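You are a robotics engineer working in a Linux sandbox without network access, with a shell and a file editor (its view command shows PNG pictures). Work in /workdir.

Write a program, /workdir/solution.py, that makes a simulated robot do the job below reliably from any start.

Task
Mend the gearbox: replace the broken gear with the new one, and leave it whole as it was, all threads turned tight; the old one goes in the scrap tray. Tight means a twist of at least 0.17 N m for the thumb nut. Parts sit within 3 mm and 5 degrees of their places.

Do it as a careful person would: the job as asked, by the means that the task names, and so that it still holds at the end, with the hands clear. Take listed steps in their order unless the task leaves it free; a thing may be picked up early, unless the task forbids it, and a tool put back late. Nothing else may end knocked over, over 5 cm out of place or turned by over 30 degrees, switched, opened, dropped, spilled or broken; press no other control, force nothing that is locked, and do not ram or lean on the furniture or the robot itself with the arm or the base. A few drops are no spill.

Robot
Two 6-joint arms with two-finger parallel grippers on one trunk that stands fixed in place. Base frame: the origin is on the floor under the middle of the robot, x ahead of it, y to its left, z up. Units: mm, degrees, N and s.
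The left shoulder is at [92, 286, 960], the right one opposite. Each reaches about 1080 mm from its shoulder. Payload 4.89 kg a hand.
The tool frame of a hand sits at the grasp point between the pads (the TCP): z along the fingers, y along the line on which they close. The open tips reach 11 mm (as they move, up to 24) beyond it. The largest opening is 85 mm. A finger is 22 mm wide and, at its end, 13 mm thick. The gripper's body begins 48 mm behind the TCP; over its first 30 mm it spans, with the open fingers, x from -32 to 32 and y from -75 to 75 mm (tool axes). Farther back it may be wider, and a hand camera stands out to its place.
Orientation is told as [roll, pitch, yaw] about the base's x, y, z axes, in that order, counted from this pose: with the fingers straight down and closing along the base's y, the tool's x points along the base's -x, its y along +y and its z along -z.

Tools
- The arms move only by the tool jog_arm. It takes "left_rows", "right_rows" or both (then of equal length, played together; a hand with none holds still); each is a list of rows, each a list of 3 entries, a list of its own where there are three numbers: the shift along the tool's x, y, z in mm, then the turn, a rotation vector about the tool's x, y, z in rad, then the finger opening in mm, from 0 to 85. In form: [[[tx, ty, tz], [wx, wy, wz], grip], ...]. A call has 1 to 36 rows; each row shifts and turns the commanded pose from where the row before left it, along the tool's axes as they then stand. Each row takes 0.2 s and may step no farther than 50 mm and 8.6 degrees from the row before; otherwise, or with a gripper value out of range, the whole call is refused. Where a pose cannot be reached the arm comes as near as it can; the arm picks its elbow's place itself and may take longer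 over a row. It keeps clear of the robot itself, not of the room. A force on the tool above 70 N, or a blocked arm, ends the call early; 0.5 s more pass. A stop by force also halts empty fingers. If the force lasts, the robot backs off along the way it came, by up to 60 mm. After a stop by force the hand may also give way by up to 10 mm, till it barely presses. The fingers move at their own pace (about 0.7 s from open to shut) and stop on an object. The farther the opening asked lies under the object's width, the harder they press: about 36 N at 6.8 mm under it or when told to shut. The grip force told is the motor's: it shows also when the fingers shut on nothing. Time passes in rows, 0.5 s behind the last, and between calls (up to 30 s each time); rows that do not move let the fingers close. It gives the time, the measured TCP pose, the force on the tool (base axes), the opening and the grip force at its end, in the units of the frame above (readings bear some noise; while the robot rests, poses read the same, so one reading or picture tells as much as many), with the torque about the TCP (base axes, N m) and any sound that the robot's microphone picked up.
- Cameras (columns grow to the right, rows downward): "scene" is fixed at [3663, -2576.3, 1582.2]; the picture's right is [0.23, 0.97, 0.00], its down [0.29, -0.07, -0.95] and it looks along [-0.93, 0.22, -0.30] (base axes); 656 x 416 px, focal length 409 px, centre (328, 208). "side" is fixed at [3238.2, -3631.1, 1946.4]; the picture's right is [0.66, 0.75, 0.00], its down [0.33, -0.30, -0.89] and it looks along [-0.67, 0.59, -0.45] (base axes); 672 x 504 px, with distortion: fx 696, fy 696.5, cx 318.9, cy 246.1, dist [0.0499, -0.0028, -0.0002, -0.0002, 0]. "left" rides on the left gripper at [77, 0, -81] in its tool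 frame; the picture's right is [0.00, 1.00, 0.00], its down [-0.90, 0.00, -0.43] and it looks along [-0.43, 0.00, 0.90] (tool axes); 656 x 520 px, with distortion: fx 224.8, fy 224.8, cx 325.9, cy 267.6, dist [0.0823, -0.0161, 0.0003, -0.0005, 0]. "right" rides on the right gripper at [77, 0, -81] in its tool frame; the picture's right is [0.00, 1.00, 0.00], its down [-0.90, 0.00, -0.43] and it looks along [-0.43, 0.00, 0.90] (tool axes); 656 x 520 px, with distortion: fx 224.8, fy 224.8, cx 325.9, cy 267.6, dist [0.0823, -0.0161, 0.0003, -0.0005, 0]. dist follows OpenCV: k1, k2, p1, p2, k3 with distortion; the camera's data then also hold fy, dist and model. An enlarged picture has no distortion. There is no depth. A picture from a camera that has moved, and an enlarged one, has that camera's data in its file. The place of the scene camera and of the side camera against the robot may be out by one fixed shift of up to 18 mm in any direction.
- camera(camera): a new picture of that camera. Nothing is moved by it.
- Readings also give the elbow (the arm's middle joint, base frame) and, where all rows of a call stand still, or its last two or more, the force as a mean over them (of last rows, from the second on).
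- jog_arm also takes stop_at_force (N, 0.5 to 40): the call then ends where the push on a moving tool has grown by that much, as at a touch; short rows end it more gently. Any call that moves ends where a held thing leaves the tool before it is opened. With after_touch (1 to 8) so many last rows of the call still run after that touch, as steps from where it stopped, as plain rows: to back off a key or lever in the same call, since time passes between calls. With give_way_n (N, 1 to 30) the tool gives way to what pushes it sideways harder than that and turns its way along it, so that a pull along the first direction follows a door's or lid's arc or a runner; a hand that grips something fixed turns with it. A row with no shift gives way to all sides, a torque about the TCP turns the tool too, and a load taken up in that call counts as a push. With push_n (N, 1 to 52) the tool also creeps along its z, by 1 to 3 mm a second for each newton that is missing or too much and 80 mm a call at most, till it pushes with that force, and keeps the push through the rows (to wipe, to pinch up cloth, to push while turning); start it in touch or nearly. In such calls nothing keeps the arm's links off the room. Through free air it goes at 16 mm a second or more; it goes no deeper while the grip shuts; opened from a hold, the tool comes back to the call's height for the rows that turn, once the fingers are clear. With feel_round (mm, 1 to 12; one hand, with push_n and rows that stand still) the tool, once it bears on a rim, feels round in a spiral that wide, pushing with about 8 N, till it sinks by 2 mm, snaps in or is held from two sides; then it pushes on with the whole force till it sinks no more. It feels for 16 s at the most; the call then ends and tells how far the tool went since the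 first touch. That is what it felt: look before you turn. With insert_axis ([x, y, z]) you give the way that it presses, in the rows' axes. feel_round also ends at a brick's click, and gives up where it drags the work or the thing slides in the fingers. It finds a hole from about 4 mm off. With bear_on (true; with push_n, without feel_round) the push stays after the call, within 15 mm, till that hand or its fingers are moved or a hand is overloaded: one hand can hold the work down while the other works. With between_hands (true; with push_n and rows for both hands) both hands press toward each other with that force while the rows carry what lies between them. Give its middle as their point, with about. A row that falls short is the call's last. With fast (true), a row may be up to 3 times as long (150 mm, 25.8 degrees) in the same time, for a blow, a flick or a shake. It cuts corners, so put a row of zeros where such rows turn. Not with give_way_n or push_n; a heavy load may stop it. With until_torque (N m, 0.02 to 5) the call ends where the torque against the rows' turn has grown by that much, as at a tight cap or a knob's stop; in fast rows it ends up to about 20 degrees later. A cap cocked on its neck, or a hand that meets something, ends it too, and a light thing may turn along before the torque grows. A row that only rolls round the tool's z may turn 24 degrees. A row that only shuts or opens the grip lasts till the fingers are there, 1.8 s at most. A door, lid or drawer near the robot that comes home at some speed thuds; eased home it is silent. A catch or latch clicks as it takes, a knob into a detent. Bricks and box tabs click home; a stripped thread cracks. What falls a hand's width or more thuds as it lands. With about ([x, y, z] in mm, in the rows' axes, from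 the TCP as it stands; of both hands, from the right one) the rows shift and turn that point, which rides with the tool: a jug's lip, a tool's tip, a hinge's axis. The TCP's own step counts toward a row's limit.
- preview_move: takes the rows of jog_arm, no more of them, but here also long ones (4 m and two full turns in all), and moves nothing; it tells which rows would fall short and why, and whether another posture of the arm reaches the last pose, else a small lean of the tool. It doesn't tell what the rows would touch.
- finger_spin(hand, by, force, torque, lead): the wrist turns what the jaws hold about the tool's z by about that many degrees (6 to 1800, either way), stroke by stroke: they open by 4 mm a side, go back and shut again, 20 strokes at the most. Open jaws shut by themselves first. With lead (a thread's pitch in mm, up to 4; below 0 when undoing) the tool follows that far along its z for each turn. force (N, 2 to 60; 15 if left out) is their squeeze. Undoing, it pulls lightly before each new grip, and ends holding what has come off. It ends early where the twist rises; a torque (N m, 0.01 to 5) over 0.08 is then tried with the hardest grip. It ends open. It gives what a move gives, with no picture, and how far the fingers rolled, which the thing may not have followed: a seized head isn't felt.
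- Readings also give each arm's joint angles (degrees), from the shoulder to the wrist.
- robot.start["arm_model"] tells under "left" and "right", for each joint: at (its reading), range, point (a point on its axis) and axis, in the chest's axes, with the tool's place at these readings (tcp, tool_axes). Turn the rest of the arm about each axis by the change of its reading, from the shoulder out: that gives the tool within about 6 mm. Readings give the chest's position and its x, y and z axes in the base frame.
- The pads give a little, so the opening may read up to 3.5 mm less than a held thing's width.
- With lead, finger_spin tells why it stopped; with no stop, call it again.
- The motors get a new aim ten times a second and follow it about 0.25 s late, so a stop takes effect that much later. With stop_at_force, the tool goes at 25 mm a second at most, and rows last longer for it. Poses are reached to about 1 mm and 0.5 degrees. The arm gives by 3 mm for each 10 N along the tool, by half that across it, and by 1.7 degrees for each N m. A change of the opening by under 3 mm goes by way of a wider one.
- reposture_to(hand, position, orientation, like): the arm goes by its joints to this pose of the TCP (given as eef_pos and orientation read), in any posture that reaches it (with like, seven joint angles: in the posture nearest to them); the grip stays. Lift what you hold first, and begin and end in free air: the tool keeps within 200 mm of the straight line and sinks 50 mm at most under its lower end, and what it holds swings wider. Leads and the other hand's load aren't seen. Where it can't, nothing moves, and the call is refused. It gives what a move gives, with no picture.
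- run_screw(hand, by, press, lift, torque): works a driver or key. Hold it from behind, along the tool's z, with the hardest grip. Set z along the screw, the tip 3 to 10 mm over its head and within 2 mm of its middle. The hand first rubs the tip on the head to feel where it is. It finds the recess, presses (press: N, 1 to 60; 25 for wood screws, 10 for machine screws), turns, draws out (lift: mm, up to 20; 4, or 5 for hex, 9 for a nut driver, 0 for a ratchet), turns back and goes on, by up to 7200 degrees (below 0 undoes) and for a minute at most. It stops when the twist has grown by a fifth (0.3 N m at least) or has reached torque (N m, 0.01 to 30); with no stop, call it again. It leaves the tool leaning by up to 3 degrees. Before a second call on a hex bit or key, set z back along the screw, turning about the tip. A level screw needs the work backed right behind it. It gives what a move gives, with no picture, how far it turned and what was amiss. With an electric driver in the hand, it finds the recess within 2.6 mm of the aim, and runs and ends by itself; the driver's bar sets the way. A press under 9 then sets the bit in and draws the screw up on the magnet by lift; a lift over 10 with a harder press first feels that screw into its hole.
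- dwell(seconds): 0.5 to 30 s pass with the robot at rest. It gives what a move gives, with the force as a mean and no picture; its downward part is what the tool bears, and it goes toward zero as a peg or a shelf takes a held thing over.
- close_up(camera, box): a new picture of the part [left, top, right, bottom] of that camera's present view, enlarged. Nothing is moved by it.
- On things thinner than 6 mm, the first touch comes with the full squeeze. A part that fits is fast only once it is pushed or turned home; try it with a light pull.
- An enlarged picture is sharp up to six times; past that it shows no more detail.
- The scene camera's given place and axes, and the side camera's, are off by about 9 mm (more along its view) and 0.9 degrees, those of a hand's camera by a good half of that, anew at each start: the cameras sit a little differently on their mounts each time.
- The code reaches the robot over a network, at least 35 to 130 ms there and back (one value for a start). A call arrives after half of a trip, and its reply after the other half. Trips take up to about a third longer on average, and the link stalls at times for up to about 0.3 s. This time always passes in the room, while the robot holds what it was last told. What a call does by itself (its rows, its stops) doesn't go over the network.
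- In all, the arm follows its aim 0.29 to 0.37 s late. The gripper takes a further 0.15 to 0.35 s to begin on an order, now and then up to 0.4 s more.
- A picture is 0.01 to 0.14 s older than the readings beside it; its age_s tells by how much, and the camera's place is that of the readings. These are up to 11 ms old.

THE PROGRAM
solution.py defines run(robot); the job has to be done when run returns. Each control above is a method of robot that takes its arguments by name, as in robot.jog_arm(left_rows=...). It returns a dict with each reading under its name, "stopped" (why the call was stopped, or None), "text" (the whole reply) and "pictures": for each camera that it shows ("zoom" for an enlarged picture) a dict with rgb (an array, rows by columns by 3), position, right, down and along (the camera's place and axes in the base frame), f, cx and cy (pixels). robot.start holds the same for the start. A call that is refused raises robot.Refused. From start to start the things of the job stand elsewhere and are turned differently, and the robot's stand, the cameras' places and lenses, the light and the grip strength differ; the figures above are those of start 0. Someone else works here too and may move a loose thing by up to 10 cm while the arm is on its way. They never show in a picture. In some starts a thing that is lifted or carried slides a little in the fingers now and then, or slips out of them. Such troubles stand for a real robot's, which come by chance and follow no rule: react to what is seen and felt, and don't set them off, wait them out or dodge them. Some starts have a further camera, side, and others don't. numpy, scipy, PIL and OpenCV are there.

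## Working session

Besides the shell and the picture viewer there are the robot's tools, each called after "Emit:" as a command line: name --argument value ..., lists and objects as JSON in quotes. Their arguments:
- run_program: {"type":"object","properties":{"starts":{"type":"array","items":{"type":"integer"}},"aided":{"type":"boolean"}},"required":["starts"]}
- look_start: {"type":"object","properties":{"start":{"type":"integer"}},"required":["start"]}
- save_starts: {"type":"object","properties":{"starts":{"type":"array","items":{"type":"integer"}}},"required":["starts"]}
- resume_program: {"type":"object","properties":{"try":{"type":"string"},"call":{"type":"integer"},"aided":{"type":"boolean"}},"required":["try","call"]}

Start 0 reads:
time_s: 0.0
left_eef_pos: [646.1, 422.6, 1092.7]
left_orientation: [0.0, 0.0, 0.0]
left_ft_force: [-0.3, -0.2, -1.0]
left_moment: [-0.01, 0.01, 0.0]
left_gripper_width: 85.3
left_grip_force: 0.2
left_joint angles: [-13.5, 11.0, 0.0, 85.3, 96.2, 90.0, -13.5]
left_elbow: [139.5, 432.3, 1375.9]
right_eef_pos: [624.3, -137.8, 1055.8]
right_orientation: [0.0, 0.0, 0.0]
right_ft_force: [-0.2, 1.2, -0.2]
right_moment: [0.01, -0.01, -0.03]
right_gripper_width: 84.8
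right_grip_force: 0.1
right_joint angles: [14.3, 17.9, 0.0, 81.9, 99.8, 90.0, 14.3]
right_elbow: [182.7, -380.5, 1363.2]
chest position: [-0.0, 0.1, 960.1]
chest axes: [[1.0, -0.0002, 0.0], [0.0002, 1.0, 0.0], [0.0, 0.0, 1.0]]
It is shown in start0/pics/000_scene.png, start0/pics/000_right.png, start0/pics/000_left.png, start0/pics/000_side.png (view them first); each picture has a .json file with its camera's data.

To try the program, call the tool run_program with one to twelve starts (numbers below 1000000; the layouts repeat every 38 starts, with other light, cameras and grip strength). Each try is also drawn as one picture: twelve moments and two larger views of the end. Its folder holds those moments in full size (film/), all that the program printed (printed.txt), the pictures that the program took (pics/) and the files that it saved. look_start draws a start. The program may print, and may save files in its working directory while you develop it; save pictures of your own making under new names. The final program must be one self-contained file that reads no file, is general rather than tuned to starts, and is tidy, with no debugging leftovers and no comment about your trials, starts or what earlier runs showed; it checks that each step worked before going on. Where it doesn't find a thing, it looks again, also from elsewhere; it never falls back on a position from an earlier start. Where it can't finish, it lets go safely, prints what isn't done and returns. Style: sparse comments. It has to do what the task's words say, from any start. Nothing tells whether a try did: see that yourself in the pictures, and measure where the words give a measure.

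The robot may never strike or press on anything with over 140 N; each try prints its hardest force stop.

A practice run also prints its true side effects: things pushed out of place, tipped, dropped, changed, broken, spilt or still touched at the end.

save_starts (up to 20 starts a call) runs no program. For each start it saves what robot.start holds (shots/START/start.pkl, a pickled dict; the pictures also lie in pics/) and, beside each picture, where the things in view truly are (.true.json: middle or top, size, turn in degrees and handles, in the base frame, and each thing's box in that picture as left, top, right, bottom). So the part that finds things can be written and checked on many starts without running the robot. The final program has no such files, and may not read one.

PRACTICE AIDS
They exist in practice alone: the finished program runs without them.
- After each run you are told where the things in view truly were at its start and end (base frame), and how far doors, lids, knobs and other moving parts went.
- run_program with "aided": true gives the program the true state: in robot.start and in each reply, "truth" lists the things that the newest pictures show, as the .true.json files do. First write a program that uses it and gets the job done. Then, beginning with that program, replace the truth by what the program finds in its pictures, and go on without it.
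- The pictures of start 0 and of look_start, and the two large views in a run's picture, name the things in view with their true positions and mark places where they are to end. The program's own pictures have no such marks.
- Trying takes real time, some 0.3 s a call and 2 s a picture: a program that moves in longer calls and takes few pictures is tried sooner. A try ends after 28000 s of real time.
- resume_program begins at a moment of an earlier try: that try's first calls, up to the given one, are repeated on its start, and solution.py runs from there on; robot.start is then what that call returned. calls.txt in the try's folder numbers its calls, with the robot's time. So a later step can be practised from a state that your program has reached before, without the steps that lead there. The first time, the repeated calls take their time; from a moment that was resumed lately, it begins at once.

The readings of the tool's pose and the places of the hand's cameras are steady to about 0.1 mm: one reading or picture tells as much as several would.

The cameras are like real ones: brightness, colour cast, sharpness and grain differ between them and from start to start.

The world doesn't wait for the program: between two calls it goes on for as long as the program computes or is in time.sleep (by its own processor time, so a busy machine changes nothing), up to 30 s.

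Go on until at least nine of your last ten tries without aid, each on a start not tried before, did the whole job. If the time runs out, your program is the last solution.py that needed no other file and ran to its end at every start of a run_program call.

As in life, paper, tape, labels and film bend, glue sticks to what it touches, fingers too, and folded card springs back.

```bash
cd /workdir; ls -laR . | head -50; cat start0/pics/*.json; nproc; free -g; python3 -V; pip list 2>/dev/null
```

```text
.:
total 16
drwxr-xr-x  4 agent agent 4096 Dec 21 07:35 .
drwxr-xr-x 22 root  root  4096 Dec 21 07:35 ..
drwxr-xr-x  2 agent agent 4096 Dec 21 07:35 pics
drwxr-xr-x  3 agent agent 4096 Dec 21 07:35 start0

./pics:
total 8
drwxr-xr-x 2 agent agent 4096 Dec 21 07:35 .
drwxr-xr-x 4 agent agent 4096 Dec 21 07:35 ..

./start0:
total 12
drwxr-xr-x 3 agent agent 4096 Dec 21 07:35 .
drwxr-xr-x 4 agent agent 4096 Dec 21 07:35 ..
drwxr-xr-x 2 agent agent 4096 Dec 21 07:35 pics

./start0/pics:
total 1504
drwxr-xr-x 2 agent agent   4096 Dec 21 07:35 .
drwxr-xr-x 3 agent agent   4096 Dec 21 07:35 ..
-rw-r--r-- 1 agent agent    274 Jan  1  1970 000_left.json
-rw-r--r-- 1 agent agent 385073 Jan  1  1970 000_left.png
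-rw-r--r-- 1 agent agent    275 Jan  1  1970 000_right.json
-rw-r--r-- 1 agent agent 372692 Jan  1  1970 000_right.png
-rw-r--r-- 1 agent agent    198 Jan  1  1970 000_scene.json
-rw-r--r-- 1 agent agent 332519 Jan  1  1970 000_scene.png
-rw-r--r-- 1 agent agent    275 Jan  1  1970 000_side.json
-rw-r--r-- 1 agent agent 415323 Jan  1  1970 000_side.png
{"position": [569.6, 422.1, 1174.0], "right": [-0.0004, 1.0, -0.0016], "down": [0.9025, 0.0011, 0.4307], "along": [0.4307, -0.0013, -0.9025], "f": 224.8, "cx": 325.9, "cy": 267.6, "fy": 224.8, "dist": [0.0823, -0.0161, 0.0003, -0.0005, 0], "model": "radial", "age_s": 0.087}{"position": [547.9, -137.8, 1136.4], "right": [-0.0007, 1.0, -0.0014], "down": [0.9026, 0.0012, 0.4305], "along": [0.4305, -0.0009, -0.9026], "f": 224.8, "cx": 325.9, "cy": 267.6, "fy": 224.8, "dist": [0.0823, -0.0161, 0.0003, -0.0005, 0], "model": "radial", "age_s": 0.101}{"position": [3663.0, -2576.3, 1582.2], "right": [0.2259, 0.9742, 0.0], "down": [0.2897, -0.0672, -0.9548], "along": [-0.9301, 0.2157, -0.2974], "f": 408.9, "cx": 328.0, "cy": 208.0, "age_s": 0.093}{"position": [3238.2, -3631.1, 1946.4], "right": [0.664, 0.7477, 0.0], "down": [0.334, -0.2966, -0.8947], "along": [-0.669, 0.5941, -0.4467], "f": 696.0, "cx": 318.9, "cy": 246.1, "fy": 696.5, "dist": [0.0499, -0.0028, -0.0002, -0.0002, 0], "model": "radial", "age_s": 0.089}2
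               total        used        free      shared  buff/cache   available
Mem:               3           0           3           0           0           3
Swap:              0           0           0
Python 3.13.15
```

View /workdir/start0/pics/000_scene.png

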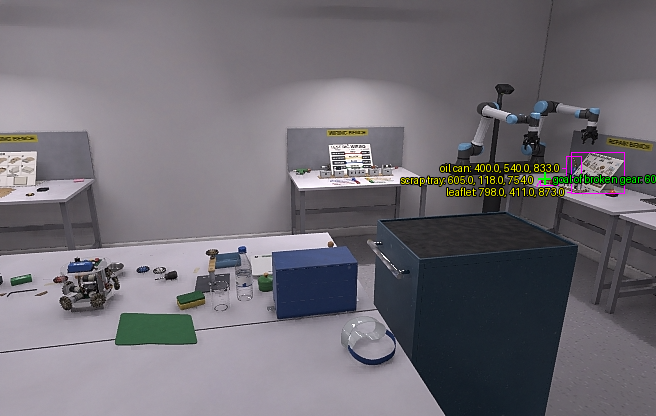

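View /workdir/start0/pics/000_right.png

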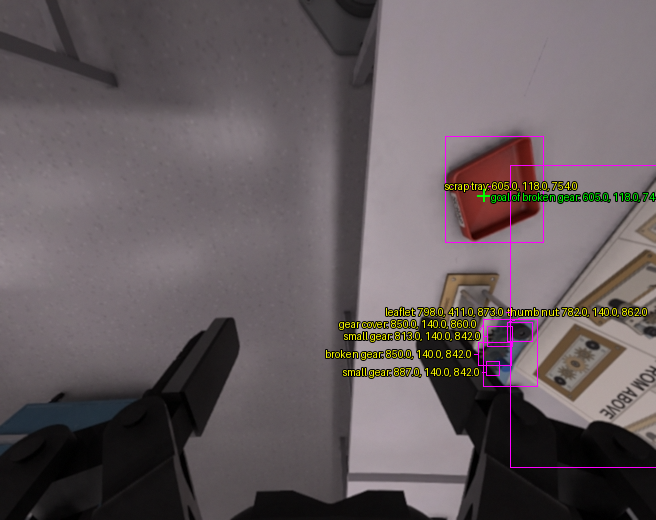

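View /workdir/start0/pics/000_left.png

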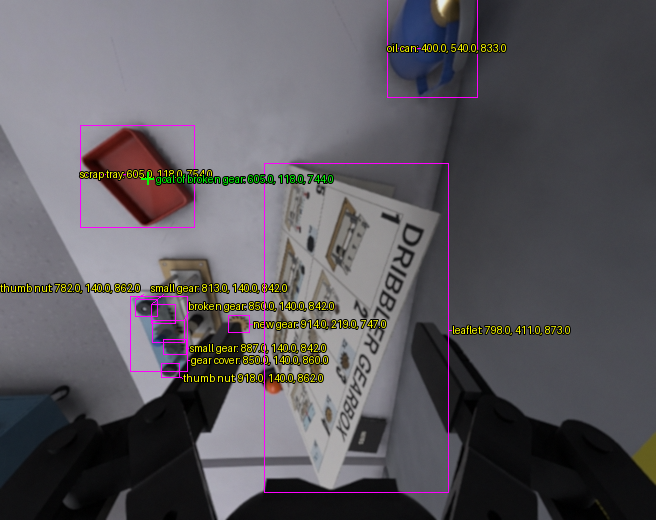

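View /workdir/start0/pics/000_side.png

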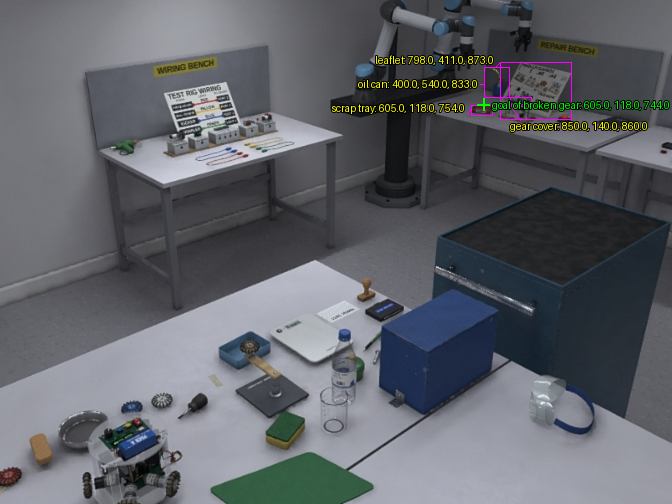

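Emit:
save_starts --starts '[0,1,2,3,4,5,6,7,8,9,10,11,12,13,14,15,16,17,18,19]'

```text
shots/0: start.pkl, pics/000_scene.true.json, pics/000_right.true.json, pics/000_left.true.json, pics/000_side.true.json
shots/1: start.pkl, pics/000_scene.true.json, pics/000_right.true.json, pics/000_left.true.json, pics/000_side.true.json
shots/2: start.pkl, pics/000_scene.true.json, pics/000_right.true.json, pics/000_left.true.json, pics/000_side.true.json
shots/3: start.pkl, pics/000_scene.true.json, pics/000_right.true.json, pics/000_left.true.json, pics/000_side.true.json
shots/4: start.pkl, pics/000_scene.true.json, pics/000_right.true.json, pics/000_left.true.json, pics/000_side.true.json
shots/5: start.pkl, pics/000_scene.true.json, pics/000_right.true.json, pics/000_left.true.json, pics/000_side.true.json
shots/6: start.pkl, pics/000_scene.true.json, pics/000_right.true.json, pics/000_left.true.json, pics/000_side.true.json
shots/7: start.pkl, pics/000_scene.true.json, pics/000_right.true.json, pics/000_left.true.json, pics/000_side.true.json
shots/8: start.pkl, pics/000_scene.true.json, pics/000_right.true.json, pics/000_left.true.json, pics/000_side.true.json
shots/9: start.pkl, pics/000_scene.true.json, pics/000_right.true.json, pics/000_left.true.json, pics/000_side.true.json
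shots/10: start.pkl, pics/000_scene.true.json, pics/000_right.true.json, pics/000_left.true.json, pics/000_side.true.json
shots/11: start.pkl, pics/000_scene.true.json, pics/000_right.true.json, pics/000_left.true.json, pics/000_side.true.json
shots/12: start.pkl, pics/000_scene.true.json, pics/000_right.true.json, pics/000_left.true.json, pics/000_side.true.json
shots/13: start.pkl, pics/000_scene.true.json, pics/000_right.true.json, pics/000_left.true.json, pics/000_side.true.json
shots/14: start.pkl, pics/000_scene.true.json, pics/000_right.true.json, pics/000_left.true.json, pics/000_side.true.json
shots/15: start.pkl, pics/000_scene.true.json, pics/000_right.true.json, pics/000_left.true.json, pics/000_side.true.json
shots/16: start.pkl, pics/000_scene.true.json, pics/000_right.true.json, pics/000_left.true.json, pics/000_side.true.json
shots/17: start.pkl, pics/000_scene.true.json, pics/000_right.true.json, pics/000_left.true.json, pics/000_side.true.json
shots/18: start.pkl, pics/000_scene.true.json, pics/000_right.true.json, pics/000_left.true.json, pics/000_side.true.json
shots/19: start.pkl, pics/000_scene.true.json, pics/000_right.true.json, pics/000_left.true.json, pics/000_side.true.json
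```

Emit:
save_starts --starts '[20,21,22,23,24,25,26,27,28,29,30,31,32,33,34,35,36,37]'

```text
shots/20: start.pkl, pics/000_scene.true.json, pics/000_right.true.json, pics/000_left.true.json, pics/000_side.true.json
shots/21: start.pkl, pics/000_scene.true.json, pics/000_right.true.json, pics/000_left.true.json, pics/000_side.true.json
shots/22: start.pkl, pics/000_scene.true.json, pics/000_right.true.json, pics/000_left.true.json, pics/000_side.true.json
shots/23: start.pkl, pics/000_scene.true.json, pics/000_right.true.json, pics/000_left.true.json, pics/000_side.true.json
shots/24: start.pkl, pics/000_scene.true.json, pics/000_right.true.json, pics/000_left.true.json, pics/000_side.true.json
shots/25: start.pkl, pics/000_scene.true.json, pics/000_right.true.json, pics/000_left.true.json, pics/000_side.true.json
shots/26: start.pkl, pics/000_scene.true.json, pics/000_right.true.json, pics/000_left.true.json, pics/000_side.true.json
shots/27: start.pkl, pics/000_scene.true.json, pics/000_right.true.json, pics/000_left.true.json, pics/000_side.true.json
shots/28: start.pkl, pics/000_scene.true.json, pics/000_right.true.json, pics/000_left.true.json, pics/000_side.true.json
shots/29: start.pkl, pics/000_scene.true.json, pics/000_right.true.json, pics/000_left.true.json, pics/000_side.true.json
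shots/30: start.pkl, pics/000_scene.true.json, pics/000_right.true.json, pics/000_left.true.json, pics/000_side.true.json
shots/31: start.pkl, pics/000_scene.true.json, pics/000_right.true.json, pics/000_left.true.json, pics/000_side.true.json
shots/32: start.pkl, pics/000_scene.true.json, pics/000_right.true.json, pics/000_left.true.json, pics/000_side.true.json
shots/33: start.pkl, pics/000_scene.true.json, pics/000_right.true.json, pics/000_left.true.json, pics/000_side.true.json
shots/34: start.pkl, pics/000_scene.true.json, pics/000_right.true.json, pics/000_left.true.json, pics/000_side.true.json
shots/35: start.pkl, pics/000_scene.true.json, pics/000_right.true.json, pics/000_left.true.json, pics/000_side.true.json
shots/36: start.pkl, pics/000_scene.true.json, pics/000_right.true.json, pics/000_left.true.json, pics/000_side.true.json
shots/37: start.pkl, pics/000_scene.true.json, pics/000_right.true.json, pics/000_left.true.json, pics/000_side.true.json
```

```bash
cd /workdir; ls shots/0 shots/0/pics; cat shots/0/pics/000_left.true.json; echo; python3 -c "
import pickle
d=pickle.load(open('shots/0/start.pkl','rb'))
for k,v in d.items():
    if k=='pictures':
        for c,p in v.items(): print(c,{a:(b if a!='rgb' else b.shape) for a,b in p.items()})
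    else: print(k,repr(v))
"
```

```text
shots/0:
pics
start.pkl

shots/0/pics:
000_left.json
000_left.png
000_left.true.json
000_right.json
000_right.png
000_right.true.json
000_scene.json
000_scene.png
000_scene.true.json
000_side.json
000_side.png
000_side.true.json
{"time_s": 0.0, "things": [{"name": "small gear", "centre": [813.0, 140.0, 842.0], "size": [35.0, 34.0, 15.0], "yaw": 18.0, "tilt": 0, "foot_top_z": [835.0, 850.0], "box": [151, 304, 175, 323]}, {"name": "small gear", "centre": [887.0, 140.0, 842.0], "size": [35.0, 34.0, 15.0], "yaw": 18.0, "tilt": 0, "foot_top_z": [835.0, 850.0], "box": [163, 339, 186, 354]}, {"name": "new gear", "centre": [914.0, 219.0, 747.0], "size": [47.0, 46.0, 15.0], "yaw": -147.0, "tilt": 0, "foot_top_z": [740.0, 755.0], "box": [228, 315, 249, 332]}, {"name": "gear cover", "centre": [850.0, 140.0, 860.0], "size": [160.0, 48.0, 18.0], "yaw": 0.0, "tilt": 0, "foot_top_z": [851.0, 869.0], "box": [130, 296, 187, 371]}, {"name": "thumb nut", "centre": [782.0, 140.0, 862.0], "size": [25.0, 25.0, 13.0], "yaw": 0.0, "tilt": 0, "foot_top_z": [855.0, 868.0], "box": [135, 299, 157, 316]}, {"name": "thumb nut", "centre": [918.0, 140.0, 862.0], "size": [25.0, 25.0, 13.0], "yaw": 0.0, "tilt": 0, "foot_top_z": [855.0, 868.0], "box": [161, 363, 179, 377]}, {"name": "broken gear", "centre": [850.0, 140.0, 842.0], "size": [47.0, 46.0, 15.0], "yaw": 0.0, "tilt": 0, "foot_top_z": [835.0, 850.0], "box": [152, 320, 184, 342]}, {"name": "scrap", "top": [605.0, 118.0, 744.0], "size": [114.0, 94.0], "yaw": 28.0}, {"name": "leaflet", "centre": [798.0, 411.0, 873.0], "size": [420.0, 193.0, 265.0], "yaw": -11.0, "tilt": 0, "foot_top_z": [740.0, 1005.0], "box": [264, 163, 448, 492]}, {"name": "oil can", "centre": [400.0, 540.0, 833.0], "size": [186.0, 78.0, 186.0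], "yaw": 12.0, "tilt": 0, "foot_top_z": [740.0, 926.0], "handles": [[489.0, 559.0, 800.0]], "box": [387, -5, 477, 97]}, {"name": "scrap tray", "centre": [605.0, 118.0, 754.0], "size": [120.0, 100.0, 28.0], "yaw": 28.0, "tilt": 0, "foot_top_z": [740.0, 768.0], "box": [80, 125, 194, 227]}]}
stopped None
text 'time_s: 0.0\nleft_eef_pos: [646.1, 422.6, 1092.7]\nleft_orientation: [0.0, 0.0, 0.0]\nleft_ft_force: [-0.3, -0.2, -1.0]\nleft_moment: [-0.01, 0.01, 0.0]\nleft_gripper_width: 85.3\nleft_grip_force: 0.2\nleft_joint angles: [-13.5, 11.0, 0.0, 85.3, 96.2, 90.0, -13.5]\nleft_elbow: [139.5, 432.3, 1375.9]\nright_eef_pos: [624.3, -137.8, 1055.8]\nright_orientation: [0.0, 0.0, 0.0]\nright_ft_force: [-0.2, 1.2, -0.2]\nright_moment: [0.01, -0.01, -0.03]\nright_gripper_width: 84.8\nright_grip_force: 0.1\nright_joint angles: [14.3, 17.9, 0.0, 81.9, 99.8, 90.0, 14.3]\nright_elbow: [182.7, -380.5, 1363.2]\nchest position: [-0.0, 0.1, 960.1]\nchest axes: [[1.0, -0.0002, 0.0], [0.0002, 1.0, 0.0], [0.0, 0.0, 1.0]]'
time_s 0.0
left_eef_pos [646.1, 422.6, 1092.7]
left_orientation [0.0, 0.0, 0.0]
left_ft_force [-0.3, -0.2, -1.0]
left_moment [-0.01, 0.01, 0.0]
left_gripper_width 85.3
left_grip_force 0.2
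left_joint angles [-13.5, 11.0, 0.0, 85.3, 96.2, 90.0, -13.5]
left_elbow [139.5, 432.3, 1375.9]
right_eef_pos [624.3, -137.8, 1055.8]
right_orientation [0.0, 0.0, 0.0]
right_ft_force [-0.2, 1.2, -0.2]
right_moment [0.01, -0.01, -0.03]
right_gripper_width 84.8
right_grip_force 0.1
right_joint angles [14.3, 17.9, 0.0, 81.9, 99.8, 90.0, 14.3]
right_elbow [182.7, -380.5, 1363.2]
chest position [-0.0, 0.1, 960.1]
chest axes [[1.0, -0.0002, 0.0], [0.0002, 1.0, 0.0], [0.0, 0.0, 1.0]]
scene {'position': array([ 3663. , -2576.3,  1582.2]), 'right': array([0.2259, 0.9742, 0.    ]), 'down': array([ 0.2897, -0.0672, -0.9548]), 'along': array([-0.9301,  0.2157, -0.2974]), 'f': 408.9, 'cx': 328.0, 'cy': 208.0, 'age_s': 0.093, 'rgb': (416, 656, 3)}
right {'position': array([ 547.9, -137.8, 1136.4]), 'right': array([-7.0e-04,  1.0e+00, -1.4e-03]), 'down': array([0.9026, 0.0012, 0.4305]), 'along': array([ 4.305e-01, -9.000e-04, -9.026e-01]), 'f': 224.8, 'cx': 325.9, 'cy': 267.6, 'fy': 224.8, 'dist': array([ 0.0823, -0.0161,  0.0003, -0.0005,  0.    ]), 'model': 'radial', 'age_s': 0.101, 'rgb': (520, 656, 3)}
left {'position': array([ 569.6,  422.1, 1174. ]), 'right': array([-4.0e-04,  1.0e+00, -1.6e-03]), 'down': array([0.9025, 0.0011, 0.4307]), 'along': array([ 0.4307, -0.0013, -0.9025]), 'f': 224.8, 'cx': 325.9, 'cy': 267.6, 'fy': 224.8, 'dist': array([ 0.0823, -0.0161,  0.0003, -0.0005,  0.    ]), 'model': 'radial', 'age_s': 0.087, 'rgb': (520, 656, 3)}
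side {'position': array([ 3238.2, -3631.1,  1946.4]), 'right': array([0.664 , 0.7477, 0.    ]), 'down': array([ 0.334 , -0.2966, -0.8947]), 'along': array([-0.669 ,  0.5941, -0.4467]), 'f': 696.0, 'cx': 318.9, 'cy': 246.1, 'fy': 696.5, 'dist': array([ 0.0499, -0.0028, -0.0002, -0.0002,  0.    ]), 'model': 'radial', 'age_s': 0.089, 'rgb': (504, 672, 3)}
arm_model {'left': {'at': [-13.49, 10.96, 0.0, 85.26, 96.22, 90.0, -13.5], 'range': [[-170.0, 170.0], [-95.0, 112.0], [0.0, 0.0], [2.0, 164.0], [-66.0, 273.0], [-170.0, 170.0], [-175.0, 175.0]], 'point': [[60.0, 420.0, 0.0], [92.2, 285.8, 0.0], [92.2, 285.8, 0.0], [140.2, 432.0, 417.2], [519.2, 522.9, 374.8], [548.8, 399.4, 374.8], [646.0, 422.8, 274.8]], 'axis': [[0.0, 0.0, -1.0], [-0.2333, 0.9724, 0.0], [0.0, 0.0, 0.0], [-0.2333, 0.9724, 0.0], [0.2333, -0.9724, 0.0], [0.9724, 0.2333, 0.0], [0.0, 0.0, 1.0]], 'slides': [False, False, False, False, False, False, False], 'tcp': [646.0, 422.8, 132.8], 'tool_axes': [[-1.0, 0.0002, 0.0], [0.0002, 1.0, 0.0], [0.0, 0.0, -1.0]]}, 'right': {'at': [14.31, 17.86, 0.0, 81.93, 99.78, 89.97, 14.31], 'range': [[-170.0, 170.0], [-95.0, 112.0], [0.0, 0.0], [2.0, 164.0], [-66.0, 273.0], [-170.0, 170.0], [-175.0, 175.0]], 'point': [[60.0, -420.0, 0.0], [25.9, -286.3, 0.0], [25.9, -286.3, 0.0], [184.6, -381.0, 404.5], [558.9, -285.5, 337.9], [527.5, -162.5, 337.9], [624.4, -137.7, 237.9]], 'axis': [[0.0, 0.0, 1.0], [-0.2472, 0.969, 0.0], [0.0, 0.0, 0.0], [-0.2472, 0.969, 0.0], [0.2472, -0.969, 0.0], [-0.969, -0.2472, 0.0001], [-0.0002, 0.0005, -1.0]], 'slides': [False, False, False, False, False, False, False], 'tcp': [624.3, -137.6, 95.8], 'tool_axes': [[-1.0, 0.0, 0.0002], [0.0, 1.0, 0.0005], [-0.0002, 0.0005, -1.0]]}}
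```

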